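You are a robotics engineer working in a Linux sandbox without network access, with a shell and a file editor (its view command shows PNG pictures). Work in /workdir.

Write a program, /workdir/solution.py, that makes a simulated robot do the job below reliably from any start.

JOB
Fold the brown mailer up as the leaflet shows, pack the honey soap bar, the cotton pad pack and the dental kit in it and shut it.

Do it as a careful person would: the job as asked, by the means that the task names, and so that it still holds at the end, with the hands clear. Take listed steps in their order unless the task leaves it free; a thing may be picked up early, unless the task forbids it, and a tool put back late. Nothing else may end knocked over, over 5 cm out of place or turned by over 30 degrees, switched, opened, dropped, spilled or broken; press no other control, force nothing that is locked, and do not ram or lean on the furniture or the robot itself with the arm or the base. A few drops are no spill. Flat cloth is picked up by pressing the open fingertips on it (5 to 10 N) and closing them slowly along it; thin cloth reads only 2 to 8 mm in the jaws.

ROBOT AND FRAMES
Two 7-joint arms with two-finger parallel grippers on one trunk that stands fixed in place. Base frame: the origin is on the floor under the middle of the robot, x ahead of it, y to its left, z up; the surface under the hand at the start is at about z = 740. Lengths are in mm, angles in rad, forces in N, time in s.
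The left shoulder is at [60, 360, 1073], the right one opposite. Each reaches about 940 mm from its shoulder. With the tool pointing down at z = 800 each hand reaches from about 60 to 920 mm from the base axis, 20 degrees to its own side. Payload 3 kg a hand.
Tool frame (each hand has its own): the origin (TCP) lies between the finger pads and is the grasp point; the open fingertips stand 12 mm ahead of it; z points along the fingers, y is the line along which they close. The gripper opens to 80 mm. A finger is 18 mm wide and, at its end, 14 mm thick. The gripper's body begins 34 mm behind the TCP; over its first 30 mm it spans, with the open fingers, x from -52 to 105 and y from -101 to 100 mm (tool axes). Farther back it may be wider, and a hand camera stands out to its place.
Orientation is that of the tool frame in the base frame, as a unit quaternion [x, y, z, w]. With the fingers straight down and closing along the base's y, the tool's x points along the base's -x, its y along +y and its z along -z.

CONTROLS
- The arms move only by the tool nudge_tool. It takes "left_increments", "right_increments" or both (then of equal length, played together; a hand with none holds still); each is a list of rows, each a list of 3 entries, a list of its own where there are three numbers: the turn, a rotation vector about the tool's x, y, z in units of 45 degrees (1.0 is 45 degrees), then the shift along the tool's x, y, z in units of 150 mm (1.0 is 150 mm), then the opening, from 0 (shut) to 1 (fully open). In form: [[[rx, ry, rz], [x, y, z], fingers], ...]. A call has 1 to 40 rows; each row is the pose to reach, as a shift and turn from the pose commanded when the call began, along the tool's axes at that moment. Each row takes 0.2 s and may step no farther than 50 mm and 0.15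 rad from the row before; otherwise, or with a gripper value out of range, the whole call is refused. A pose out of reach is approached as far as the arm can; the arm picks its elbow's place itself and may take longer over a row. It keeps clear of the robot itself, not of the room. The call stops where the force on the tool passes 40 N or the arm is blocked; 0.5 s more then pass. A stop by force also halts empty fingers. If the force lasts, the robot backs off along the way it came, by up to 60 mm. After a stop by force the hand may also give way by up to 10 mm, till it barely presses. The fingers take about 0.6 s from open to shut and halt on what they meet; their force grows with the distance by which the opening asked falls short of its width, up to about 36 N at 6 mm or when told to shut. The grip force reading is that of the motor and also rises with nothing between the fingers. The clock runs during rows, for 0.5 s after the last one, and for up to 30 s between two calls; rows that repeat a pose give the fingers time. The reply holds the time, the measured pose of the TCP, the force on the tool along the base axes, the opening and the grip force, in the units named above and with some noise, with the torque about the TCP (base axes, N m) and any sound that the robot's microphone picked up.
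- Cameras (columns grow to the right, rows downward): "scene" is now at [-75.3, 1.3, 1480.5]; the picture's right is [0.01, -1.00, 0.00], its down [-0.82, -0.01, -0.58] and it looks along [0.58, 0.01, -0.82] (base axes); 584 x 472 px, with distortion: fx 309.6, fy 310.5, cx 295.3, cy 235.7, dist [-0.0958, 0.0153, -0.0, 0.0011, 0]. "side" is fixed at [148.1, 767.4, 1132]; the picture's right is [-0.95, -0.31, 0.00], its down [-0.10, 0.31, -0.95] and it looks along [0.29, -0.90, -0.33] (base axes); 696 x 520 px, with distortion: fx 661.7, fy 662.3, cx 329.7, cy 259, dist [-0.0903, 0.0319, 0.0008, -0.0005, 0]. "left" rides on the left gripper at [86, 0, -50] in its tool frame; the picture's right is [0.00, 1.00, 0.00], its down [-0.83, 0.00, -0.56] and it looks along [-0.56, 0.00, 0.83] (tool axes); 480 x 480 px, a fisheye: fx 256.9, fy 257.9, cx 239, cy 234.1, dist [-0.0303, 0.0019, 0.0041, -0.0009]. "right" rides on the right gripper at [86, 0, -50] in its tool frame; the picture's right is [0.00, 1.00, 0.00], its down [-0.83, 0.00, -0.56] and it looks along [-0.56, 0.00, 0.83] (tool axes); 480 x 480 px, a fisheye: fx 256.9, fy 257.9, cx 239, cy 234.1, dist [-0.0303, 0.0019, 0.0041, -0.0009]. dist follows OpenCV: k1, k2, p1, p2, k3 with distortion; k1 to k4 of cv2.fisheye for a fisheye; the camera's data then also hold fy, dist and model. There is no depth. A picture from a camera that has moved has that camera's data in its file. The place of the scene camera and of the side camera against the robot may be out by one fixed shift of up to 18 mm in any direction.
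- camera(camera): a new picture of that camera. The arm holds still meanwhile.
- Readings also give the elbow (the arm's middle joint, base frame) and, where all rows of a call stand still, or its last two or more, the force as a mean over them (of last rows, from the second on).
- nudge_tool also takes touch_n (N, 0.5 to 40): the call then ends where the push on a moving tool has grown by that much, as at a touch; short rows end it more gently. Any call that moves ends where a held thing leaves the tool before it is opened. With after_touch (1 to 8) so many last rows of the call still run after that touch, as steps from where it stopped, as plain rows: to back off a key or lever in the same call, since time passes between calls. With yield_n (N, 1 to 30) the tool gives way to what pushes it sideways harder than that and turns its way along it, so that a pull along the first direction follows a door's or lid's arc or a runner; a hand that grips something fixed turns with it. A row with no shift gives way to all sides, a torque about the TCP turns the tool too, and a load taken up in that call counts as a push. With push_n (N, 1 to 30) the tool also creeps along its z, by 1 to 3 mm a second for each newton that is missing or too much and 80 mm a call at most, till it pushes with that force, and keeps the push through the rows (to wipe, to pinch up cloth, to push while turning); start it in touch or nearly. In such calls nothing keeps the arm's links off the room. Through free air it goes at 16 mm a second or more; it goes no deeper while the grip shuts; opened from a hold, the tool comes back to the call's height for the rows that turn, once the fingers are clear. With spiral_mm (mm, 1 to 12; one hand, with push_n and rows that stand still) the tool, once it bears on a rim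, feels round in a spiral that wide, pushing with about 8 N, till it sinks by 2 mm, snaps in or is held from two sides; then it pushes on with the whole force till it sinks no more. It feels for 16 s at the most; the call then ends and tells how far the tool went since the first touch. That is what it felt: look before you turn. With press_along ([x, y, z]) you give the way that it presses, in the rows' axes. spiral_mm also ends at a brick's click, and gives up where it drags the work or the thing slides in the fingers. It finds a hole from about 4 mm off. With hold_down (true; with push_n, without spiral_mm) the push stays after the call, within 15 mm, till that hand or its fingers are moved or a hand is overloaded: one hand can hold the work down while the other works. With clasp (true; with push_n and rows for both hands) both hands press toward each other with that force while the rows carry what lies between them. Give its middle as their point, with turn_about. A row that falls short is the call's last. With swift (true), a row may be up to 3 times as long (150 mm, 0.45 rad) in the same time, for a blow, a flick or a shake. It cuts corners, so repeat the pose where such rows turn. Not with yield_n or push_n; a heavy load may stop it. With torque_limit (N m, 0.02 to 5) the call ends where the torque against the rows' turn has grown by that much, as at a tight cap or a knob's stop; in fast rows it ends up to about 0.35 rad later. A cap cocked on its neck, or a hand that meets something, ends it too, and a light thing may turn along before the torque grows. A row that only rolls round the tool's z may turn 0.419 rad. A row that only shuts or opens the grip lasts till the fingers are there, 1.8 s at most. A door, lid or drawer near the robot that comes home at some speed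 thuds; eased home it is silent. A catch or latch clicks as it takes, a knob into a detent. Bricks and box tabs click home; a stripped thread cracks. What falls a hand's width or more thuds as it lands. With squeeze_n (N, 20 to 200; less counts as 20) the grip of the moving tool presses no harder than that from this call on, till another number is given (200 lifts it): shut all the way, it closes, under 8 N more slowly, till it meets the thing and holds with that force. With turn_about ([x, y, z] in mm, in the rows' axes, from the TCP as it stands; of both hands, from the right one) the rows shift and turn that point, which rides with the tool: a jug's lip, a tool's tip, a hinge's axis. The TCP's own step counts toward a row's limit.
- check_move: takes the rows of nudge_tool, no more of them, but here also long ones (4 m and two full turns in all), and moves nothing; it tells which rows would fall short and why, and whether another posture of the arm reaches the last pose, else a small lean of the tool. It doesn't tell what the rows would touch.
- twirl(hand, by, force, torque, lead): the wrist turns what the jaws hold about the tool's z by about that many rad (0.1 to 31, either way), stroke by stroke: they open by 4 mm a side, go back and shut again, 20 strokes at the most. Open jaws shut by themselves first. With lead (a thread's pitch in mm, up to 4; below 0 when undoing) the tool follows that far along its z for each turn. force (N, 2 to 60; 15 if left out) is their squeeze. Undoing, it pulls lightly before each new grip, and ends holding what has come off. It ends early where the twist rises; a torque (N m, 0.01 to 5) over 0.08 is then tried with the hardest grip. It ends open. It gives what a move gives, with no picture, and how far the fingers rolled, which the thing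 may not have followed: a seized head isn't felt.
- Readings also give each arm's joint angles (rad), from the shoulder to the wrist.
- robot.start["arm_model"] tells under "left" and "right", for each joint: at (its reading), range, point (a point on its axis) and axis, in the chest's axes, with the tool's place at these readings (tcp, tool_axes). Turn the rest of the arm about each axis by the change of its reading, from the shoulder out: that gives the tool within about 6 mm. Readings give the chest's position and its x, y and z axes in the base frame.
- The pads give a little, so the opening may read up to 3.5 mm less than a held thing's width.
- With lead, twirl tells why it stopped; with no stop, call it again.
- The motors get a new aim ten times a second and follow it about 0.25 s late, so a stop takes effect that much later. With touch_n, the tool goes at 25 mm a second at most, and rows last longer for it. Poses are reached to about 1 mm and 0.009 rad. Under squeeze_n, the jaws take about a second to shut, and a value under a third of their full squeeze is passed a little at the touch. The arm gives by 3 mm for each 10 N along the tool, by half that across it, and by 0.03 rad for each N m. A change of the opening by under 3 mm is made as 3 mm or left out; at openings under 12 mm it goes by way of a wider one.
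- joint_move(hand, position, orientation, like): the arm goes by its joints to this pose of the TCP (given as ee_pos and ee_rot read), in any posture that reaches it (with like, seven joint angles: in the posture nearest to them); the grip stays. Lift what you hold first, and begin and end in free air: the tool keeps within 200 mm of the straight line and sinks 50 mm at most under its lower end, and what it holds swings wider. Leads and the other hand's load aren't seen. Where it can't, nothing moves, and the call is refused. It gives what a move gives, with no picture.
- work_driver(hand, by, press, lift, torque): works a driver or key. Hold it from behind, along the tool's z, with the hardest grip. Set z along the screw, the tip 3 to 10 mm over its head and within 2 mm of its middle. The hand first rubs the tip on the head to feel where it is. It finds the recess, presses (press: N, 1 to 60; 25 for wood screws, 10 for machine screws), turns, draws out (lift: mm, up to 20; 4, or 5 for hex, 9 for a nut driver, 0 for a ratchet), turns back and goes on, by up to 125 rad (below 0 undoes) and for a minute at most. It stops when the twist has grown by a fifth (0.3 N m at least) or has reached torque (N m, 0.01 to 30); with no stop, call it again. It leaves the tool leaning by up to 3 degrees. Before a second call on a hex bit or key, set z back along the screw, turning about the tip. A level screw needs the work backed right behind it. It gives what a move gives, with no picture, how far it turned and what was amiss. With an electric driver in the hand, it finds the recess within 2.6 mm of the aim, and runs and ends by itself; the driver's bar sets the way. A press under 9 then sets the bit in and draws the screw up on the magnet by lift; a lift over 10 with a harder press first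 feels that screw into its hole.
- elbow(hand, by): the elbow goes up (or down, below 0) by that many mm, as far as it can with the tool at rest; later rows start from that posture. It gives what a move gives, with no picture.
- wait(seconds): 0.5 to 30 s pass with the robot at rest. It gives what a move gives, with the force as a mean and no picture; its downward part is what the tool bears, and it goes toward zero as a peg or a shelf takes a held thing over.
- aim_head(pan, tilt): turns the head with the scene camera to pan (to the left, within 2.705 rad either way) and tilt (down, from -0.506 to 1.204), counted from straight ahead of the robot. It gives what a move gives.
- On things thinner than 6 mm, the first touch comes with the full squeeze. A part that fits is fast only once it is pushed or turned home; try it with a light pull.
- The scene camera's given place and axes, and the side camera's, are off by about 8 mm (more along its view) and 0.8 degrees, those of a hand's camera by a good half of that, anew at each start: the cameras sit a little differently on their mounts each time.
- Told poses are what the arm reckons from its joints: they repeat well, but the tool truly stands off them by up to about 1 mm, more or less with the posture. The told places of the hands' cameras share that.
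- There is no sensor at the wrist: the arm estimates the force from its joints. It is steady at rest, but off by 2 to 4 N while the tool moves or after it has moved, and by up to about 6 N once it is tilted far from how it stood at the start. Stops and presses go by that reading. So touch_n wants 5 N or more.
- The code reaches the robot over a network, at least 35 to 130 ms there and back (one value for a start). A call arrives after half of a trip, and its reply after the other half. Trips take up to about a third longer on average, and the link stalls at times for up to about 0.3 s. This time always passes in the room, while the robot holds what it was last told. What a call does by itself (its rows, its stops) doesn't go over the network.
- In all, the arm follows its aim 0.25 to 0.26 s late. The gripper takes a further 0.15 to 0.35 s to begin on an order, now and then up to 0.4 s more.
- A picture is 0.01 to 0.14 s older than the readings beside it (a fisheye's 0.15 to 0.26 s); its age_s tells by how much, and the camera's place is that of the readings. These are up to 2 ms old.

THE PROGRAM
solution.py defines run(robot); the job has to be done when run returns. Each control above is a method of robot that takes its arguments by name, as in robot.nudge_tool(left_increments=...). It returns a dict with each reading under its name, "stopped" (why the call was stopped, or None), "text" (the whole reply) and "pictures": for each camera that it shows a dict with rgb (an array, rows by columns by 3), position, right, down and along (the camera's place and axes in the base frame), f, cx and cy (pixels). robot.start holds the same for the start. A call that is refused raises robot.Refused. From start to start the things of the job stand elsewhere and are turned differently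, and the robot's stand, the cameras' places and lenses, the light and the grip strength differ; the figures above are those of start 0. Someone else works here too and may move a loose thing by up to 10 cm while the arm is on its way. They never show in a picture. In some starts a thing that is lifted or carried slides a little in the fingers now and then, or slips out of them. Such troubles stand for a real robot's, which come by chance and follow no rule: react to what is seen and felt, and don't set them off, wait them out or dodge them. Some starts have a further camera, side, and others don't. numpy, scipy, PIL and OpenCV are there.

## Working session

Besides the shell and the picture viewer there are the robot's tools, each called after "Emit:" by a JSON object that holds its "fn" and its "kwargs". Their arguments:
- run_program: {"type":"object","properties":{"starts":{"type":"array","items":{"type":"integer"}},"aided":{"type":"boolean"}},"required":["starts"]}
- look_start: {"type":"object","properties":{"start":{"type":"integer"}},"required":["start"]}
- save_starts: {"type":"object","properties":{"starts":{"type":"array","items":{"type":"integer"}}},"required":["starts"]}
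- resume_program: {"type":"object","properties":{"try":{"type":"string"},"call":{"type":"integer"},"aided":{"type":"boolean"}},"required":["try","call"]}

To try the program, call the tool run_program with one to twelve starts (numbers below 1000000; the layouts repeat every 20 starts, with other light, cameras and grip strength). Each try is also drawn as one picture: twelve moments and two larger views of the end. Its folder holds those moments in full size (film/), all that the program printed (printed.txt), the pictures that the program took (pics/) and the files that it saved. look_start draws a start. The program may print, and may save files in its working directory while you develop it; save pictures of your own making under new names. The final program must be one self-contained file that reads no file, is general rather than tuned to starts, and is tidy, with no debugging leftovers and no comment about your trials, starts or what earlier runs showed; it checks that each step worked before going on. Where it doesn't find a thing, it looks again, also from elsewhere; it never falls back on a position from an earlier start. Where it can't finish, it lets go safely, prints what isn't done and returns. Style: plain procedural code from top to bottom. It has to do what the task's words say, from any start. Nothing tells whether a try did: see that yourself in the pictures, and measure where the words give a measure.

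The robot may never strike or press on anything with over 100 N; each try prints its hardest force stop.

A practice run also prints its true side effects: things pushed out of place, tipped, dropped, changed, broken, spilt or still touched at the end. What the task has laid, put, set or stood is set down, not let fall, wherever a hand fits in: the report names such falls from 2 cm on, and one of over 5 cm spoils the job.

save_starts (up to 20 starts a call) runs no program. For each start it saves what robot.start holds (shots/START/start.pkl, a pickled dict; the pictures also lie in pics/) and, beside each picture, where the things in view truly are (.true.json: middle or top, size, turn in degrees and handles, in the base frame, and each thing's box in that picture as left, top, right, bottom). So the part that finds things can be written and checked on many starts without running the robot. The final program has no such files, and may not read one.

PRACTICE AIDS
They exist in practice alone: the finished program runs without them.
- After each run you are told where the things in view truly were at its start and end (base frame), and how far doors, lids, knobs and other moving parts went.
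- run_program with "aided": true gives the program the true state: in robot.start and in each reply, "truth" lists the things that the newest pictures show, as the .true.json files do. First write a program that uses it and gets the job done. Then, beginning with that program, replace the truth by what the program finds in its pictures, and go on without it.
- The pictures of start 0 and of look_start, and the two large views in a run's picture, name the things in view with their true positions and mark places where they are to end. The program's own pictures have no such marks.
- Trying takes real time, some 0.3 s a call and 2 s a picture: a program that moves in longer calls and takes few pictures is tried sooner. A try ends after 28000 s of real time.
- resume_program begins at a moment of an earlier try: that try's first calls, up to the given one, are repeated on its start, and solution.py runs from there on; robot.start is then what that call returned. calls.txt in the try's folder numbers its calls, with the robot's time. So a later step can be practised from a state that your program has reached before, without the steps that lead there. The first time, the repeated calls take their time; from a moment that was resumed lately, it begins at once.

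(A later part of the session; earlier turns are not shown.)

```bash
cd /workdir; cat dev/src/c0_camera.py dev/src/c1_fitting.py dev/src/c2_looking.py
```

```text
# ---------------------------------------------------------------- pictures

# Each thing's tint against the table's: its hue, the slack in that, and its least strength.
COLOURS = {'mailer': (-36, 28, 0.31), SOAP: (-76, 24, 0.45), PADS: (30, 28, 0.35), KIT: (167, 28, 0.28)}
BLEED = 0.55                                    # pixels by which a colour spreads past its thing's edge
# How far a hand's camera and the scene camera may sit off their told places and axes.
MOUNT_LEEWAY = (np.array([3, 3, 4, 0.4, 0.4, 0.4]), np.array([6, 6, 8, 0.7, 0.7, 0.7]))


def shoot(camera):
    """A picture, with its tint (log red over green, log blue over green) and its log brightness."""
    view = dict(S['robot'].camera(camera=camera)['pictures'][camera], name=camera)
    red, green, blue = np.moveaxis(np.log(cv2.GaussianBlur(view['rgb'].astype(np.float32), (0, 0), 0.7) + 4), 2, 0)
    view['tint'] = np.dstack([red - green, blue - green, green])
    view['told axes'] = np.column_stack([view['right'], view['down'], view['along']])
    return view


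def camera_pose(view, nudge=0.):
    """The camera's place and axes, corrected for how it really sits on its mount."""
    error = S['mount'][view['name']] + nudge
    return view['position'] + view['told axes'] @ error[:3], view['told axes'] @ turned_by(error[3:])


def project(view, points, nudge=0.):
    position, axes = camera_pose(view, nudge)
    x, y, z = np.moveaxis((points - position) @ axes, -1, 0)
    k = view['dist']
    if view['model'] == 'fisheye':
        radius = np.hypot(x, y) + 1e-9
        angle = np.minimum(np.arctan2(radius, z), 1.5)
        scale = angle * np.polyval([k[3], k[2], k[1], k[0], 1], angle ** 2) / radius
        u, v = x * scale, y * scale
    else:
        a, b = np.clip(x / np.maximum(z, 1), -1.5, 1.5), np.clip(y / np.maximum(z, 1), -1.5, 1.5)
        square = a * a + b * b
        scale = np.polyval([k[4], k[1], k[0], 1], square)
        u = a * scale + 2 * k[2] * a * b + k[3] * (square + 2 * a * a)
        v = b * scale + k[2] * (square + 2 * b * b) + 2 * k[3] * a * b
    return np.stack([view['cx'] + view['f'] * u, view['cy'] + view['fy'] * v], -1)


def sample(image, pixels):
    """The image's values at these pixels, and NaN outside it."""
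    flat = pixels.reshape(-1, 2).astype(np.float32)
    padded = np.resize(flat, (len(flat) // 1000 + 1, 1000, 2))
    values = cv2.remap(image, padded, None, cv2.INTER_LINEAR, borderValue=(np.nan,) * 4)
    return values.reshape(-1, *image.shape[2:])[:len(flat)].reshape(*pixels.shape[:-1], *image.shape[2:])


def commonest(tints):
    """The tint that most of these share."""
    tints = tints[np.isfinite(tints[:, 0])]
    middle = np.median(tints, axis=0)
    for radius in (0.12, 0.08, 0.06, 0.06):
        weights = np.exp(-np.sum((tints - middle)[:, :2] ** 2, axis=1) / radius ** 2) + 1e-12
        middle = np.average(tints, axis=0, weights=weights)
    return middle


def map_points(height=0.):
    x, y = np.meshgrid(MAP_X, MAP_Y, indexing='ij')
    return np.dstack([x, y, np.full(x.shape, S['table'] + height)])


# ---------------------------------------------------------------- fitting a model to the pictures
# A model is a tree of flat panels. Its state is x, y, z, yaw, pitch and roll of the first, then the folds.

def polygon_points(corners, spacing, start=0.5):
    """Points along a polygon's sides, with the way along the side and the way out of the polygon."""
    corners = np.array([(x, y, 0.) for x, y in corners])
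    rows = []
    for a, b in zip(corners, np.roll(corners, -1, axis=0)):
        along, count = (b - a) / np.linalg.norm(b - a), max(1, round(np.linalg.norm(b - a) / spacing))
        out = np.cross(along, Z) * np.sign(np.cross(along, Z) @ (a - corners.mean(axis=0)))
        rows += [(a + (b - a) * (k + start) / count, along, out) for k in range(count)]
    return np.array(rows)


def build_model(name, panels, half, spacing):
    outlines = [polygon_points(panel[3], spacing) for panel in panels.values()]
    sides = np.array([np.resize(polygon_points(panel[3], 1000), (8, 3, 3)) for panel in panels.values()])
    return {'name': name, 'panels': panels, 'half': half, 'outline': np.vstack(outlines),
            'owner': np.repeat(np.arange(len(panels)), [len(outline) for outline in outlines]),
            'normals': sides[:, :, 2], 'limits': np.sum(sides[:, :, 0] * sides[:, :, 2], axis=2),
            'polygons': [polygon_points(panel[3], 50, 0)[:, 0] for panel in panels.values()]}


def good_model(name, length, breadth, height):
    corners = mirrored([(length / 2, -breadth / 2), (length / 2, breadth / 2)])
    return build_model(name, {name: (None, (0, 0), (0, 1), corners)}, height / 2, 4)


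MAILER = build_model('mailer', PANELS, HALF, 7)
FOLDS = list(PANELS)[1:]


def panel_poses(model, state):
    poses, folds = {}, iter(state[6:])
    for name, (parent, crease, away, _) in model['panels'].items():
        if parent is None:
            poses[name] = rz(state[3]) @ ry(state[4]) @ rx(state[5]), state[:3]
        else:
            (turn, origin), crease = poses[parent], np.array([*crease, 0.])
            bend = turned_by(next(folds) * np.array([away[1], -away[0], 0.]))
            poses[name] = turn @ bend, origin + turn @ (crease - bend @ crease)
    return np.array([turn for turn, _ in poses.values()]), np.array([origin for _, origin in poses.values()])


def placed(poses, owner, points):
    return np.einsum('nij,nj->ni', poses[0][owner], points) + poses[1][owner]


def likeness(view, name):
    """How much each pixel has this thing's colour, from 0 to 1."""
    if name not in view:
        hue, slack, strength = COLOURS[name]
        red, blue, _ = np.moveaxis(view['tint'] - S['table tint'][view['name']], 2, 0)
        view[name] = np.float32(np.minimum(np.hypot(red, blue) / strength, 1) * (view['tint'][..., 2] > 2.8)
                                * np.exp(-(wrap(np.degrees(np.arctan2(blue, red)) - hue) / slack) ** 4))
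    return view[name]


def evidence(view, name):
    """1 where the thing may be, -1 on bare table, and less than that on what could hide it."""
    if (name, 'evidence') not in view:
        bare = np.exp(-np.sum((view['tint'] - S['table tint'][view['name']])[..., :2] ** 2, axis=2) / 0.1 ** 2)
        view[name, 'evidence'] = np.float32(np.clip((likeness(view, name) - 0.7) / 0.25, -0.4 - 0.6 * bare, 1))
    return view[name, 'evidence']


def find_flat(model, views, height, allowed=True):
    """The state in which the model, lying flat anywhere, matches its colour best, and that match (1 at most)."""
    maps = np.array([sample(likeness(view, model['name']), project(view, map_points(height))) for view in views])
    colour = np.float32(allowed * np.nansum(maps ** 4, axis=0) / np.maximum(np.isfinite(maps).sum(axis=0), 1))
    middle = int(np.linalg.norm(model['outline'][:, 0], axis=1).max() / MAP_STEP) + 4
    best = None, -np.inf
    for yaw in range(0, 360 if model is MAILER else 180, 5):
        shape = np.zeros((2 * middle + 1,) * 2, np.float32)
        for corners in model['polygons']:
            cv2.fillPoly(shape, [np.int32(16 * (middle + (corners @ rz(yaw).T)[:, 1::-1] / MAP_STEP))], 1, shift=4)
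        ring = cv2.dilate(shape, np.ones((5, 5))) - shape
        match = cv2.filter2D(colour, -1, shape / shape.sum() - ring / ring.sum(), borderType=cv2.BORDER_CONSTANT)
        i, j = np.unravel_index(np.argmax(match), match.shape)
        if match[i, j] > best[1]:
            state = [MAP_X[i], MAP_Y[j], S['table'] + height, yaw] + [0.] * (len(model['panels']) + 1)
            best = np.array(state, float), match[i, j]
    return best


def visible_edges(model, poses, view, chosen=slice(None)):
    """Points of the panels' edges that the camera sees, and whether another panel shows behind them."""
    camera, (turns, origins), owner = camera_pose(view)[0], poses, model['owner'][chosen]
    points, along, out = np.moveaxis(model['outline'][chosen], 1, 0)
    beside = np.cross(along, points - np.einsum('nji,nj->ni', turns[owner], camera - origins[owner]))
    beside *= np.where(np.sum(beside * out, axis=1) < 0, -1, 1)[:, None] / np.linalg.norm(beside, axis=1)[:, None]
    points = points + model['half'] * np.sign(beside[:, 2:]) * Z
    rays = placed(poses, owner, points + 2.5 * beside) - camera
    eyes, local = np.einsum('kji,kj->ki', turns, camera - origins), np.einsum('kji,nj->kni', turns, rays)
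    share = -eyes[:, None, 2] / (local[..., 2] + 1e-9)
    hits = eyes[:, None] + share[..., None] * local
    inside = np.all(hits @ np.swapaxes(model['normals'], 1, 2) < model['limits'][:, None] + 1, axis=2) & (share > 0)
    behind = (np.where(inside, share, np.inf).min(axis=0) - 1) * np.linalg.norm(rays, axis=1)
    seen = behind > 10
    pixels = project(view, placed(poses, owner, points)[seen])
    normals = project(view, camera + rays[seen]) - pixels
    tangents = project(view, placed(poses, owner, points + along)[seen]) - pixels
    tangents /= np.linalg.norm(tangents, axis=1)[:, None] + 1e-9
    normals -= tangents * np.sum(normals * tangents, axis=1)[:, None]
    normals /= np.linalg.norm(normals, axis=1)[:, None] + 1e-9
    return owner[seen], points[seen], pixels, normals, np.isfinite(behind[seen])


def find_edges(view, name, pixels, normals, within, reach):
    """How far along each normal the picture's edge lies, in pixels, and how clear it is."""
    steps = np.arange(-reach - 1.5, reach + 1.6, 0.5)
    across = (normals @ [[0, 1], [-1, 0]])[:, None, None] * np.array([-1.5, 0, 1.5])[:, None]
    probes = pixels[:, None, None] + normals[:, None, None] * steps[:, None, None] + across
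    colour, light = (sample(image, probes).mean(axis=2) for image in (likeness(view, name), view['tint'][..., 2]))
    shading = np.minimum(colour[:, 4:], colour[:, :-4]) * np.tanh(np.abs(light[:, 4:] - light[:, :-4]) / 0.3) / 2
    drop = np.nan_to_num(np.where(within[:, None], shading, colour[:, :-4] - colour[:, 4:]))
    peak = 1 + np.argmax(drop[:, 1:-1] * np.exp(-(steps[3:-3] / reach) ** 2 / 2), axis=1)
    before, top, after = (drop[np.arange(len(drop)), peak + k] for k in (-1, 0, 1))
    fraction = np.clip((before - after) / np.minimum(before - 2 * top + after, -1e-3) / 2, -1, 1)
    return steps[peak + 2] + fraction / 2 - BLEED * ~within, np.clip((top - 0.06) / 0.4, 0, 1)


def coverage(model, poses, views):
    """The evidence in all the pixels that the model covers."""
    sizes = [len(corners) for corners in model['polygons']]
    points = placed(poses, np.repeat(np.arange(len(sizes)), sizes), np.vstack(model['polygons']))
    total = 0.
    for view in views:
        mask = np.zeros(view['rgb'].shape[:2], np.uint8)
        for corners in np.split(np.int32(project(view, points) * 16), np.cumsum(sizes)[:-1]):
            cv2.fillPoly(mask, [corners], 1, shift=4)
        weight = 2 if view['name'] == 'scene' else 1
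        total += weight * cv2.mean(evidence(view, model['name']), mask)[0] * cv2.countNonZero(mask)
    return total


def scan_fold(state, index, angles, likely, views):
    """The angle of one fold that suits the pictures best; where they say nothing, the likely one."""
    scores = []
    for angle in angles:
        poses = panel_poses(MAILER, np.where(np.arange(len(state)) == index, angle, state))
        score = coverage(MAILER, poses, views) - 2 * min(abs(angle - likely), 60)
        for view in views:
            _, _, pixels, normals, within = visible_edges(MAILER, poses, view, MAILER['owner'] == index - 5)
            _, clearness = find_edges(view, 'mailer', pixels, normals, within, 2)
            score += 12 * np.sum(clearness - 0.3)
        scores.append(score)
    return angles[np.argmax(scores)]


def refine(model, state, leeway, views, reaches=(8, 5, 3, 3, 2), calibrate=False):
    """Draw the model's edges onto those in the pictures; `leeway` says how far each number may move.

    Returns the state and the share of the outline that was found. With `calibrate`, the cameras' mounts are fitted too.
    """
    cameras = sorted({view['name'] for view in views}) if calibrate else []
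    leeway = np.concatenate([leeway, *(MOUNT_LEEWAY[camera == 'scene'] for camera in cameras)])
    likely, count = np.append(state, np.zeros(6 * len(cameras))), len(state)
    for reach in reaches:
        now = np.concatenate([state, *(S['mount'][camera] for camera in cameras)])
        poses = panel_poses(model, state)
        nudged = [panel_poses(model, state + 0.1 * change) for change in np.eye(count)]
        matrix, pull, found = np.diag(leeway ** -2.), (likely - now) / leeway ** 2, []
        for view in views:
            owner, points, pixels, normals, within = visible_edges(model, poses, view)
            offsets, clearness = find_edges(view, model['name'], pixels, normals, within, reach)
            moved = [project(view, placed(other, owner, points)) for other in nudged]
            for camera in cameras:
                moved += [project(view, placed(poses, owner, points), 0.1 * change * (camera == view['name']))
                          for change in np.eye(6)]
            slopes = np.sum((np.array(moved) - pixels) * normals, axis=2) / 0.1
            weights = clearness / (1 + (2.5 * offsets / reach) ** 2) / (4 + 8 * within)
            matrix += slopes * weights @ slopes.T
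            pull += slopes * weights @ offsets
            found += list(((clearness > 0.3) & (abs(offsets) < 1.6))[~within])
        now = now + np.linalg.solve(matrix, pull)
        state = now[:count]
        S['mount'].update(zip(cameras, now[count:].reshape(-1, 6)))
    return state, np.sum(found) / max(len(found), 1)


# ---------------------------------------------------------------- looking at the mailer

FOLD_RANGE = {'front': (0, 100), 'back': (0, 100), 'lid': (-70, 95), 'tuck': (-10, 125), 'ear': (-8, 130),
              'wall': (0, 91), 'top': (-5, 105), 'inner': (-5, 115), 'wing': (-8, 130)}


def mailer_state(folds):
    x, y, yaw = S['place']
    return np.array([x, y, S['table'] + HALF, yaw, 0, 0, *(folds[name] for name in FOLDS)], float)


def shift_to_fit(state, views, steps):
    """Slide and turn the mailer's model, step by step, to where it covers most card."""
    best = coverage(MAILER, panel_poses(MAILER, state), views)
    for step in steps:
        for _ in range(12):
            others = [state + sign * step * size * np.eye(len(state))[index]
                      for index, size in ((0, 1), (1, 1), (3, 0.4)) for sign in (-1, 1)]
            scores = [coverage(MAILER, panel_poses(MAILER, other), views) for other in others]
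            if max(scores) <= best:
                break
            state, best = others[np.argmax(scores)], max(scores)
    return state, best


def fit_mailer(views, outcomes):
    """Fit the mailer's place and folds, starting from what the last step may have made of them, or nothing."""
    guesses = [mailer_state({**S['fold'], **outcome}) for outcome in (*outcomes, {})]
    state, _ = max((shift_to_fit(guess, views, (24, 8, 3)) for guess in guesses), key=lambda fit: fit[1])
    likely = state.copy()
    hidden = [f'{hand} {part}' for hand in S['locked'] for part in ('front ear', 'back ear', 'top', 'inner')]
    leeway = np.array([20, 20, 0.01, 10, 0.01, 0.01] + [0.01 if name in hidden else 8 for name in FOLDS])
    limits = np.array([FOLD_RANGE[name.split()[-1]] for name in FOLDS])
    for reaches in ((8, 5, 3), (5, 3, 3, 2)):
        for index, (name, (low, high)) in enumerate(zip(FOLDS, limits), 6):
            now = state[index]
            angles = [now, *(now + 7 * np.arange(np.ceil((low - now) / 7), (high - now) / 7))]
            state[index] = 90 if name in hidden else scan_fold(state, index, angles, likely[index], views)
        state, found = refine(MAILER, state, leeway, views, reaches)
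        state[6:] = np.clip(state[6:], *limits.T)
    return state, found


def views_from(vantage):
    try:
        move({hand: parked(hand, vantage) for hand in HANDS})
    except Stopped:
        withdraw()
    return [shoot(camera) for camera in ('scene', *HANDS)]


def look(outcomes=()):
    """Bring the mailer's place and folds up to date, looking from elsewhere where the model fits badly."""
    for vantage in VANTAGES:
        S['views'] = views_from(vantage)
        state, found = fit_mailer(S['views'], outcomes)
        if found > 0.55:
            S['place'] = state[[0, 1, 3]]
            S['fold'].update(zip(FOLDS, state[6:]))
        if found > 0.8:
            return
    if found <= 0.65:
        raise Unfinished('make out the mailer')


def tint_at(points, views):
    """The commonest tint at these points; in a hand's camera, only above its own fingers."""
    tints = []
    for view in views:
        pixels = project(view, points)
        tints.append(sample(view['tint'], pixels[(pixels[:, 1] < 280) | (view['name'] == 'scene')]))
    return commonest(np.vstack(tints))


def survey():
    """Find the flat mailer, learn from it how the cameras sit on their mounts, and map the table."""
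    points, leeway = map_points(), np.array([30, 30, 2, 10] + [0.01] * (2 + len(FOLDS)))
    for head in (None, (0., 0.9), (-0.45, 0.9), (0.45, 0.9)):
        move({hand: (np.array([420, -SIDE[hand] * 440, 1050.]), parked(hand)[1], 80) for hand in HANDS})
        if head:
            S['robot'].aim_head(pan=head[0], tilt=head[1])
        S['mount'], S['table tint'] = {camera: np.zeros(6) for camera in ('scene', *HANDS)}, {}
        views = [shoot('scene')]
        S['table tint']['scene'] = tint_at(points[np.all(abs(points[..., :2] - (650, 0)) < (250, 550), axis=2)], views)
        state, match = find_flat(MAILER, views, HALF)
        if match < 0.4:
            continue
        S['place'] = state[[0, 1, 3]]
        map_table(views[0])
        S['place'] = (state[:3] + rz(state[3]) @ (0, 50, 0)) * (1, 1, 0)
        for vantage in SURVEY_VANTAGES:
            move({hand: parked(hand, vantage) for hand in HANDS})
            views += [shoot(hand) for hand in HANDS]
        around = abs(np.linalg.norm(points - mailer_frame()[0], axis=2) - 320) < 90
        bare = around & (np.minimum(S['inside'], S['clear']) > 20)
        for hand in HANDS:
            S['table tint'][hand] = tint_at(points[bare], [view for view in views if view['name'] == hand])
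        state, _ = shift_to_fit(state, views[1:], (24, 8, 3))
        state, found = refine(MAILER, state, leeway, views, (12, 8, 5, 3, 3, 2, 2, 2), calibrate=True)
        if found > 0.7:
            S['place'], S['table'] = state[[0, 1, 3]], state[2] - HALF
            return map_table(views[0])
    raise Unfinished('find the mailer')


# ---------------------------------------------------------------- looking for the goods

def find_good(name, views, expected=None):
    """Fit one of the goods, lying flat or on its long side. The tray's rim and shade hide its lowest 4 mm."""
    length, breadth, height = GOODS[name]
    guesses = [(expected['model'], expected['state'], expected['width'], 0.1)] if expected else []
    for across, up, favour in ((breadth, height, 0.), (height, breadth, -0.2)):
        model = good_model(name, length, across, up - 4)
        state, match = find_flat(model, views, 8 + model['half'], S['inside'] > 10)
        if match > (0.17 if len(views) > 1 else 0.35):
            guesses += [(model, state + (0, 0, 0, turn, 0, 0), across if name == KIT else length, favour)
                        for turn in (0, 90)]
    good, best = None, 0.15
    for model, guess, grip, favour in guesses:
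        state, found = refine(model, guess, np.array([10, 10, 0.7, 10, 0.01, 0.01]), views, (12, 8, 5, 3, 2))
        if found + favour > best:
            good = {'model': model, 'state': state, 'top': state[:3] + model['half'] * Z, 'width': grip}
            best = found + favour
    return good


def seek_good(name):
    for vantage in (None, *VANTAGES[1:], VANTAGES[0]):
        if vantage:
            S['views'] = views_from(vantage)
        for views in (S['views'], *([view] for view in S['views'])):
            good = find_good(name, views)
            if good:
                return good
    raise Unfinished(f'find the {name}')
```

```bash
cd /workdir; cat dev/src/d_plan.py; cat dev/aid.py dev/aid_vision.py; cat dev/_inj.py dev/_inj2.py; cat dev/g.sh dev/f.sh; ls runs | tail -30
```

```text
# ---------------------------------------------------------------- room on the table

def filled(*parts):
    """Points that cover rectangles of the mailer's frame, each given as (half width, front, back)."""
    return np.array([(x, y) for half, front, back in parts for x in np.linspace(-half, half, int(half / 12) + 2)
                     for y in np.linspace(front, back, int((back - front) / 24) + 2)])


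FLAT_OUTLINE = filled((235, -58, 58), (148, -122, 207), (81, 207, 292))
WALLED_OUTLINE = filled((235, -58, 58), (148, -80, 207), (81, 207, 292))
OPEN_OUTLINE = filled((235, -58, 58), (148, -80, 170))
BOX_OUTLINE = filled((102, -60, 60), (90, 60, 110))
OPEN_BOX_OUTLINE = filled((102, -60, 60), (142, 70, 135))
PICKING_ROOM = filled((180, -60, 150), (130, 150, 230)) - (45, 0)

# For each stage of the work: the best place, how far from the table's edge the mailer's middle has to be,
# what has to be free round it, and where the left wrist gets farthest from its shoulder.
STAGES = {'swing': ((455, -165), 35, WALLED_OUTLINE, (-141, 201, 312)),
          'sides': ((490, -165), 95, OPEN_OUTLINE, (-141, 100, 240)),
          'packing': ((445, -130), 85, PICKING_ROOM, (-34, 20, 250)),
          'lid': ((445, -115), 85, BOX_OUTLINE, (34, 130, 385))}


def signed_distance(mask):
    inner, outer = (cv2.distanceTransform(np.uint8(m), cv2.DIST_L2, 5) for m in (mask, ~mask))
    return (inner - outer) * MAP_STEP


def map_table(view):
    """Find the table's top and all that stands on it but the mailer."""
    points = map_points()
    tint = sample(view['tint'], project(view, points))
    glaring = tint[..., 2] > np.log(248)
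    tint = cv2.GaussianBlur(np.nan_to_num(tint - S['table tint']['scene'], nan=1.), (0, 0), 0.8)
    bare = (abs(tint[..., 0]) < 0.09) & (abs(tint[..., 1]) < 0.12) & (abs(tint[..., 2] + 0.25) < 0.6) & ~glaring
    _, labels, stats, _ = cv2.connectedComponentsWithStats(
        cv2.morphologyEx(np.uint8(bare), cv2.MORPH_OPEN, np.ones((5, 5))))
    areas = stats[1:, cv2.CC_STAT_AREA]
    large = np.isin(labels, 1 + np.flatnonzero(areas > 0.2 * areas.max()))
    top = np.zeros(bare.shape, np.uint8)
    cv2.fillConvexPoly(top, cv2.convexHull(cv2.findNonZero(np.uint8(large))), 1)
    S['inside'] = signed_distance(top > 0)
    mailer = np.zeros(bare.shape, np.uint8)
    mailer[cells(spread(S['place'][None], FLAT_OUTLINE)[0])] = 1
    card = (signed_distance(mailer == 0) < 35) & (tint[..., 1] < 0.2)
    things = ~bare & ~card & (S['inside'] > 12)
    S['clear'] = signed_distance(cv2.morphologyEx(np.uint8(things), cv2.MORPH_OPEN, np.ones((3, 3))) == 0)
    S['picking hand'] = np.full(bare.shape, np.inf)


def spread(places, points):
    """Where points of the mailer's frame lie on the table, for each of these places."""
    (c, s), (x, y) = cos_sin(places[:, 2:]), np.asarray(points, float)[:, :2].T
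    return np.dstack([places[:, :1] + c * x - s * y, places[:, 1:2] + s * x + c * y])


def cells(points):
    return tuple(np.clip(np.rint((points[..., k] - axis[0]) / MAP_STEP).astype(int), 0, len(axis) - 1)
                 for k, axis in enumerate((MAP_X, MAP_Y)))


def shortfall(kind, places, points, margin):
    """By how much the points fail to lie `margin` inside the table's edge, or clear of things or of a hand."""
    return np.maximum(margin - S[kind][cells(spread(places, points))].min(axis=1), 0)


def place_costs(stage):
    """Places for the mailer, the last being where it is now, and how badly each suits this stage."""
    ideal, from_edge, outline, wrist = STAGES[stage]
    places = np.array([(x, y, yaw) for x in range(380, 601, 10) for y in range(-360, -59, 10)
                       for yaw in (-96, -91, -86, -81, -76)], float)
    places = np.vstack([places, [*S['place'][:2], wrap(S['place'][2], -90)]])
    reach = np.hypot(np.linalg.norm(spread(places, [wrist])[:, 0] - SHOULDER['left'], axis=1),
                     S['table'] + wrist[2] - SHOULDER_HEIGHT)
    cost = (np.linalg.norm(places[:, :2] - ideal, axis=1) / 8 + abs(places[:, 2] + 86) / 2
            + np.maximum(reach - 735, 0) + np.maximum(ideal[0] - 30 - places[:, 0], 0) / 2
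            + shortfall('inside', places, [(0, 0)], from_edge)
            + shortfall('clear', places, outline, 20) * (0.3 if stage == 'packing' else 1)
            + shortfall('clear', places, BOX_OUTLINE, 20)
            + shortfall('picking hand', places, OPEN_BOX_OUTLINE, 20) * (2 if stage == 'packing' else 0))
    return places, cost


def best_place(stage):
    places, cost = place_costs(stage)
    return places[-1 if cost[-1] < cost.min() + 3 else np.argmin(cost)]


def well_placed(stage):
    _, cost = place_costs(stage)
    return cost[-1] < cost.min() + 12


def route(start, goal, outline):
    """Places from start to goal, by way of the detour that keeps the mailer clear of other things."""
    goal = np.array([*goal[:2], start[2] + wrap(goal[2] - start[2])])
    parts = int(np.clip(abs(goal[2] - start[2]) / 8, 4, 12))
    best = None
    for x in range(-120, 121, 30):
        for y in range(-120, 121, 30):
            for share in (0.5, 0.1, 0.9):
                halfway = np.array([*(start[:2] + goal[:2]) / 2 + (x, y), start[2] + share * (goal[2] - start[2])])
                way = np.array(between([start, halfway, goal], parts))
                cost = (np.hypot(x, y) / 30 + abs(share - 0.5) + shortfall('clear', way, outline, 12).mean() * 2
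                        + shortfall('inside', way, [(0, 0)], 35).max())
                if best is None or cost < best[0]:
                    best = cost, way
    return best[1]


# ---------------------------------------------------------------- DEV AID
import pickle, sys, traceback
TR = {}
NAMES = {'front': 'front wall', 'back': 'back wall', 'lid': 'lid', 'tuck': 'tuck flap'}
for _h in HANDS:
    NAMES.update({f'{_h} front ear': f'{_h} front ear', f'{_h} back ear': f'{_h} back ear', f'{_h} wall': f'{_h} outer wall',
                  f'{_h} top': f'{_h} wall top', f'{_h} inner': f'{_h} inner wall', f'{_h} wing': f'{_h} lid wing'})
SHORT = {k: (k[0].upper() if ' ' not in k else ''.join(w[0] for w in k.replace('wing', 'g').replace('wall', 'o').split())) for k in NAMES}
LOG = {'calls': 0, 'n': 0, 'fresh': set()}
np.set_printoptions(precision=1, suppress=True, linewidth=200)
_note = note


def true_folds():
    return {k: TR['brown mailer ' + v]['now'] for k, v in NAMES.items() if 'brown mailer ' + v in TR}


def state():
    m = TR.get('brown mailer')
    return (' '.join(f'{SHORT[k]}={v:.0f}' for k, v in true_folds().items() if abs(v) > 1.5)
            + (f" M{[int(v) for v in m['centre']]} y{m['yaw']:.0f} t{m['tilt']}" if m else ''))


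def note(reading):
    _note(reading)
    f = sys._getframe(1)
    names = []
    while f and f.f_code.co_name != 'repeat' and len(names) < 5:
        names.append(f'{f.f_code.co_name}:{f.f_lineno}' if f.f_code.co_name not in ('move', 'wait', 'send') else '')
        f = f.f_back
    extra = [l for l in reading['text'].split('\n') if not l.startswith(('clock', 'left_', 'right_', 'chest', 'head ', 'stops so', 'left joints', 'right joints'))]
    hands = ''
    if 'inside' in S and not reading.get('pictures'):
        o, T = mailer_frame()
        for h in HANDS:
            p, R = measured(h)
            F = T.T @ np.array(reading[h + '_wrist_force'])
            if p[2] < S['table'] + 240:
                hands += f" |{h[0]} {np.rint(T.T @ (p + R @ TIPS - o)).astype(int)} F{np.rint(F).astype(int)} w{width(h):.{1 if width(h) < 15 else 0}f} q{np.array(reading[h + '_joint angles'])[[2, 4, 5, 6]]}"
    LOG['file'].write(f"{LOG['calls']} t{reading['clock']:.0f} {' '.join(n for n in names if n)}{hands} {state()} {'!! ' + ' '.join(extra)[:200] if extra else ''}\n")
    LOG['file'].flush()
    return reading


def true_place():
    m = TR['brown mailer']
    place = np.array([*m['centre'][:2], m['yaw']], float)
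    return place


def keep(what, views):
    LOG['n'] += 1
    pickle.dump({'what': what, 'call': LOG['calls'], 'truth': dict(TR), 'fresh': set(LOG['fresh']),
                 'views': [{k: v for k, v in view.items() if k in ('rgb', 'name', 'position', 'told axes', 'f', 'fy', 'cx', 'cy', 'dist', 'model')} for view in views],
                 'S': {k: v for k, v in S.items() if k not in ('robot', 'reading', 'views')}}, open(f"look{LOG['n']:02d}.pkl", 'wb'))


def say(*a):
    line = ' '.join(str(x) for x in a)
    LOG['file'].write('## ' + line + '\n')
    LOG['file'].flush()


print = say


def goods_text():
    o, T = mailer_frame(true_place())
    return ' '.join(f"{n.split()[1]}{np.rint(T.T @ (np.array(TR[n]['centre']) - o)).astype(int)}y{wrap(TR[n]['yaw'] - true_place()[2], 0, 180):.0f}t{TR[n]['tilt']}" for n in GOODS if n in TR)


_run = run


class Spy:
    def __init__(self, robot):
        self.robot, self.start, self.Refused = robot, robot.start, robot.Refused

    def __getattr__(self, name):
        def call(**kw):
            LOG['calls'] += 1
            reading = getattr(self.robot, name)(**kw)
            for t in reading.get('truth', []):
                TR[t['name']] = t
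                LOG['fresh'].add(t['name'])
            return reading
        return call


def run(robot):
    LOG['file'] = open('log.txt', 'w')
    for t in robot.start.get('truth', []):
        TR[t['name']] = t
    try:
        _run(Spy(robot))
    except SystemExit:
        pass
    except Exception:
        say(traceback.format_exc()[-900:])


_look, _survey, _find_good, _repeat, _fit_mailer, _shoot = look, survey, find_good, repeat, fit_mailer, shoot
LOG['shots'], LOG['what'] = [], ['start']


def errors():
    if 'brown mailer' not in TR:
        return 'seen ' + ' '.join(f'{SHORT[k]}={v:.0f}' for k, v in S['fold'].items() if abs(v) > 4) + f" M{S['place']}"
    tp = true_place()
    e = rz(tp[2]).T @ np.array([*(S['place'][:2] - tp[:2]), 0])
    return (state() + f" err{e[:2]}y{wrap(S['place'][2] - tp[2]):.1f} "
            + ' '.join(f"{SHORT[k]}{S['fold'][k] - v:+.0f}" for k, v in true_folds().items()
                       if 'brown mailer ' + NAMES[k] in LOG['fresh'] and abs(S['fold'][k] - v) > (3 if ' ' not in k else 8)))


def shoot(camera):
    LOG['shots'] = LOG['shots'][-6:] + [_shoot(camera)]
    return LOG['shots'][-1]


def fit_mailer(views, outcomes):
    result = _fit_mailer(views, outcomes)
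    LOG['found'].append(f'{result[1]:.2f}')
    return result


def look(outcomes=()):
    LOG['fresh'], LOG['found'] = set(), []
    try:
        _look(outcomes)
    finally:
        what = LOG['what'][-1]
        keep(what, S['views'])
        say(f"LOOK{LOG['n']} c{LOG['calls']} t{S['reading']['clock']:.0f} {what}:", errors(), 'q', *LOG['found'],
            goods_text() if TR and ('pack' in what or 'lid' in what or 'tuck' in what) else '')


def survey():
    _survey()
    keep('survey', LOG['shots'])
    say('SURVEY', errors(), f"z{S['table']:.1f}", 'slide', slide_needed())


def find_good(name, views, expected=None):
    g = _find_good(name, views, expected)
    if expected:
        keep('hover ' + name, views)
    e = g['top'] - TR[name]['centre'] - Z * GOODS[name][2] / 2 if g and name in TR else np.zeros(3)
    LOG['file'].write(f"{'## ' if not g or np.abs(e).max() > 7 else ''}good {name} {len(views)} {e} {g and (g['state'][:4], g['width'])}\n")
    return g


def repeat(what, *a, **k):
    LOG['what'].append(what)
    try:
        return _repeat(what, *a, **k)
    finally:
        LOG['what'].pop()


DROPS = {(471, -48): (SOAP, (-130, -20)), (452, -193): (SOAP, (-95, -10)), (430, -127): (PADS, (-135, -10)),
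         (459, -182): (KIT, (-165, -20)), (509, -188): (KIT, (-95, -10)), (506, -288): (KIT, (0, 0)),
         (493, -246): (SOAP, (0, 0)), (505, -161): (PADS, (-70, -10)), (499, -199): (SOAP, None)}
_plain_move, _plain_survey = move, survey


def survey():
    _plain_survey()
    LOG['drop'] = next((v for k, v in DROPS.items() if np.linalg.norm(S['place'][:2] - k) < 4), None)
    say('DROP planned', LOG['drop'])


def move(ways, step=45., **options):
    drop = LOG.get('drop')
    if drop and S['carrying'] and step == 30 and drop[0] in LOG['what'][-1]:
        LOG['drop'], way = None, ways['left']
        if drop[1] is None:
            way = way[:2]
        else:
            way = way[:3] + [(way[3][0] + mailer_frame()[1] @ (*drop[1], 0), *way[3][1:])]
        _plain_move({'left': way}, step)
        S['carrying'] = False
        set_fingers('left', 80)
        raise Stopped('INJECTED drop')
    return _plain_move(ways, step, **options)


_plain_move = move


def move(ways, step=45., **options):
    result = _plain_move(ways, step, **options)
    if sys._getframe(1).f_code.co_name == 'roll_side' and step == 5:
        raise Stopped('INJECTED stop')
    return result
#!/bin/bash
# usage: g.sh RUN_startN regex [width]
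grep -E "$2" /workdir/runs/$1/log.txt | sed -E 's/q\[[^]]*\]//g; s/ +/ /g; s/\[ /[/g; s/ [lr](fe|be|o|t|i)=[-0-9]+//g; s/; the commanded.*//; s/ F=(89|9[012]) B=(89|9[012])//; s/ lg=9. rg=9.//; s/, 74[01]\]/]/; s/ stale.*$//; s/stopped in row/row/; s/the force on the tool//' | cut -c1-${3:-170}
#!/bin/bash
# usage: f.sh RUN from to ; compact call lines, only changed angles
/workdir/dev/lg.sh $1 $2 $3 400 | sed -E 's/q\[[^]]*\]//g; s/ (fold_side|fold_box|shut_box|pack_goods):[0-9]+//; s/ +/ /g; s/; the commanded.*//' | python3 -c "
import sys,re
last={}
for l in sys.stdin:
    def f(m):
        k,v=m.group(1),int(m.group(2)); o=last.get(k)
        if o is not None and abs(o-v)<1: return ''
        last[k]=v; return m.group(0)
    def g(m):
        o=last.get('M'); last['M']=m.group(0)
        return '' if o==m.group(0) else m.group(0)
    print(re.sub(r' M\[.*?t\d+',g,re.sub(r' ([a-zA-Z]{1,3})=(-?\d+)',f,l.rstrip()))[:230])
"
085_start163
085_start164
085_start165
085_start166
085_start167
085_start168
085_start169
085_start170
085_start171
086_start168
087_start172
087_start173
087_start174
087_start175
087_start176
087_start177
087_start178
087_start179
087_start180
087_start181
087_start182
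087_start183
088_start173
088_start174
088_start184
088_start185
088_start186
088_start187
088_start188
088_start194
```

```bash
cd /workdir; diff dev/src_087/e_steps.py dev/src/e_steps.py
```

```text
502,503c502,503
< def steady_box():
<     """Press on the outer edge of the left wall, clear of the wing that comes down inside it."""
---
> def hold_rim():
>     """Press on the outer edge of the left wall, clear of the wing that comes down inside it. Returns the way back."""
509a510,518
>     return [on_rim(0, 10), on_rim(70, 80)]
> 
> 
> def stand_behind():
>     """Set the open fingers behind the back wall as a stop. Returns the way back."""
>     way = [at((x, WALL_Y + HALF + gap, z), leaning(Y, lean), 80, FLANK)
>            for x, gap, z, lean in ((-170, 20, 170, 20), (-48, 20, 110, 38), (-48, 12, 42, 38), (-48, 0, 42, 38))]
>     move({'left': way})
>     return way[-2::-1]
515c524,525
<     The flap's spring would push the light box away, so the left hand steadies the box meanwhile.
---
>     The flap's spring would push the light box away, so the left hand steadies the box meanwhile: from behind
>     where the lid is low enough to leave room for that, and otherwise from the side.
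531,532c541,542
<     def swing(*keys, **options):
<         return move({'right': [on_tuck(*key) for key in between(keys, 5)], 'left': steadying}, **options)
---
>     def swing(*keys):
>         return {'right': [on_tuck(*key) for key in between(keys, 5)]}
535,548c545,554
<     steady_box()
<     steadying, halfway = S['aim']['left'], vee((start + 52) / 2, 119)
<     move({'right': [on_tuck(lid, tuck, angle, 80, gap) for angle, gap in ((-10, 80), (tilt, 40), (tilt, 6))]})
<     swing((lid, tuck, tilt, 80), (start + 3, max(tuck, 90), start - 42, 80), step=6)
<     swing((start + 3, max(tuck, 90), start - 42, 80), (*vee(start, 108)[:3], 74), step=6)
<     swing((*vee(start, 108)[:3], 74), vee(start, 112), step=6)
<     for crease in (122, 134, 146):
<         swing(vee(start, 112), vee(start, crease), step=6)
<         wait(5)
<         swing(vee(start, crease), halfway, vee(52, 119), step=8)
<         if not swing(vee(52, 119), vee(62, 119), step=4, touch_n=7):
<             break
<         swing(vee(54, 119), halfway, vee(start, 112), step=8)
<     else:
---
>     way_back = stand_behind() if lid > 39 else hold_rim()
>     move({'right': [on_tuck(lid, tuck, angle, 80, gap)
>                     for angle, gap in ((max(tilt, -10), 80), (tilt, 40), (tilt, 6))]})
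>     move(swing((lid, tuck, tilt, 80), (start + 3, max(tuck, 90), start - 42, 80)), step=6)
>     move(swing((start + 3, max(tuck, 90), start - 42, 80), (*vee(start, 108)[:3], 74)), step=6)
>     move(swing((*vee(start, 108)[:3], 74), vee(start, 112)), step=6)
>     move(swing(vee(start, 112), vee(start, 122)), step=6)
>     wait(5)
>     move(swing(vee(start, 122), vee((start + 52) / 2, 119), vee(52, 119)), step=8)
>     if blocked('right', swing(vee(52, 119), vee(62, 119))['right'], 4, 9):
550c556
<     move({'left': [shifted('left', (0, 0, 10)), shifted('left', (-70, 0, 80))]}, step=20)
---
>     move({'left': way_back}, step=20)
553c559
<     move({'right': [on_lid(angle, 8, 80) for angle in between([70, 88], 9)]}, step=2, touch_n=14)
---
>     blocked('right', [on_lid(angle, 8, 80) for angle in between([70, 88], 9)], 2, 14)
Run 050: palm on wall top DURING squeeze jams tabs (w=22). Must squeeze at z>=24.5 first, then press. Lifting from unlocked wall drags box up -> verify lock, open wide
Run 051: LOCK recipe: squeeze at z24 (w9.4), open to 20, palm to z19 (12N) -> click when rt>=80
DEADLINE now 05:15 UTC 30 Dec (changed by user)
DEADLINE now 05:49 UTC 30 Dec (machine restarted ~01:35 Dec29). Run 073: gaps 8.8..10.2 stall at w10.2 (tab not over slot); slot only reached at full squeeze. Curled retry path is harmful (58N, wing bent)
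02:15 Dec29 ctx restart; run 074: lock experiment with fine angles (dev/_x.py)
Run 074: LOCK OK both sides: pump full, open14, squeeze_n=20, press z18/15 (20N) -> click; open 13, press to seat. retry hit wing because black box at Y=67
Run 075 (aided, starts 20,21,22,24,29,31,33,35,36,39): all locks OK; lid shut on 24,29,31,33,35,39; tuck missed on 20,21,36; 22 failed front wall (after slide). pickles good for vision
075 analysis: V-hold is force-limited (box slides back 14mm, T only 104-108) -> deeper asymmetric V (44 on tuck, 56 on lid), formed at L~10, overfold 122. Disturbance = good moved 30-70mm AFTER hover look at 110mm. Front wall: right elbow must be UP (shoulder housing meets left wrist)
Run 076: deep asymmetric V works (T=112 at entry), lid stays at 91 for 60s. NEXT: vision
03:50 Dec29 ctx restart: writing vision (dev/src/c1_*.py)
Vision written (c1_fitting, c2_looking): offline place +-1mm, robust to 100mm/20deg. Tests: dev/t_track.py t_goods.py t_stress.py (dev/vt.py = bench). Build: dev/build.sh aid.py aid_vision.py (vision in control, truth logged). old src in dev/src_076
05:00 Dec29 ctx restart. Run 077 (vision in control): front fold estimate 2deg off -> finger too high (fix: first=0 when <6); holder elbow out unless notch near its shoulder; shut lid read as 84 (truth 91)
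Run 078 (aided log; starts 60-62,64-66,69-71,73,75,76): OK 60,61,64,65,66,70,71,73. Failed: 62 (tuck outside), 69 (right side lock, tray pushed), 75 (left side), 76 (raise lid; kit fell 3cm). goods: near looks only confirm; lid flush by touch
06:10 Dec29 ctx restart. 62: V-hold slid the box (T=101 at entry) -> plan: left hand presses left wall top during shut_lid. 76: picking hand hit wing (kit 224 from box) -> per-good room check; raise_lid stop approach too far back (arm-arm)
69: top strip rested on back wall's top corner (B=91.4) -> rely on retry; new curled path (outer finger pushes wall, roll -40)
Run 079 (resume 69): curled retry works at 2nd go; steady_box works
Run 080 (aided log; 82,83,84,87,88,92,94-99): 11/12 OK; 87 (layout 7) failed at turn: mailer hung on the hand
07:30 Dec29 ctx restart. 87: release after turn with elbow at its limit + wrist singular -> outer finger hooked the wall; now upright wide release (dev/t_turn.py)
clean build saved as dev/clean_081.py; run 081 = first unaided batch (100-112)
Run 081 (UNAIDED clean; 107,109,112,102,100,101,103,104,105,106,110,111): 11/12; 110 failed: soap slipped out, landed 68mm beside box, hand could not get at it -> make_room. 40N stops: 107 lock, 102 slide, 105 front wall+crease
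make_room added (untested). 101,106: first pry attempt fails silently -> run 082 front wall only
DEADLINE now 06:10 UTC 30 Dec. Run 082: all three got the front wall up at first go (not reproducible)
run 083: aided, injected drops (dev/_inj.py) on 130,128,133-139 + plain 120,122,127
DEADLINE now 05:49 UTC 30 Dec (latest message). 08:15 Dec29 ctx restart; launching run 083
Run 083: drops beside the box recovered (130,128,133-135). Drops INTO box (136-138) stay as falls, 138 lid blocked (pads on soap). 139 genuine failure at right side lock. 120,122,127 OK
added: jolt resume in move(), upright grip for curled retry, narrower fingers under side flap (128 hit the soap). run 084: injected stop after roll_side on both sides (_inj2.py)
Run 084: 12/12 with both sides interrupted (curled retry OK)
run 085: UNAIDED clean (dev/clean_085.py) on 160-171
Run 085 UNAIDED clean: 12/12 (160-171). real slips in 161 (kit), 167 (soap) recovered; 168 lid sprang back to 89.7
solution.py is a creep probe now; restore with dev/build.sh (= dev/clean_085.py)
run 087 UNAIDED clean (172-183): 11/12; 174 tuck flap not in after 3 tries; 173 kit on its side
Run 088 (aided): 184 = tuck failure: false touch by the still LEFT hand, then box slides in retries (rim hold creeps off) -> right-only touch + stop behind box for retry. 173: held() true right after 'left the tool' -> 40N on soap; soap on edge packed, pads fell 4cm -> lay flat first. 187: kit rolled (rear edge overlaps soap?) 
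```

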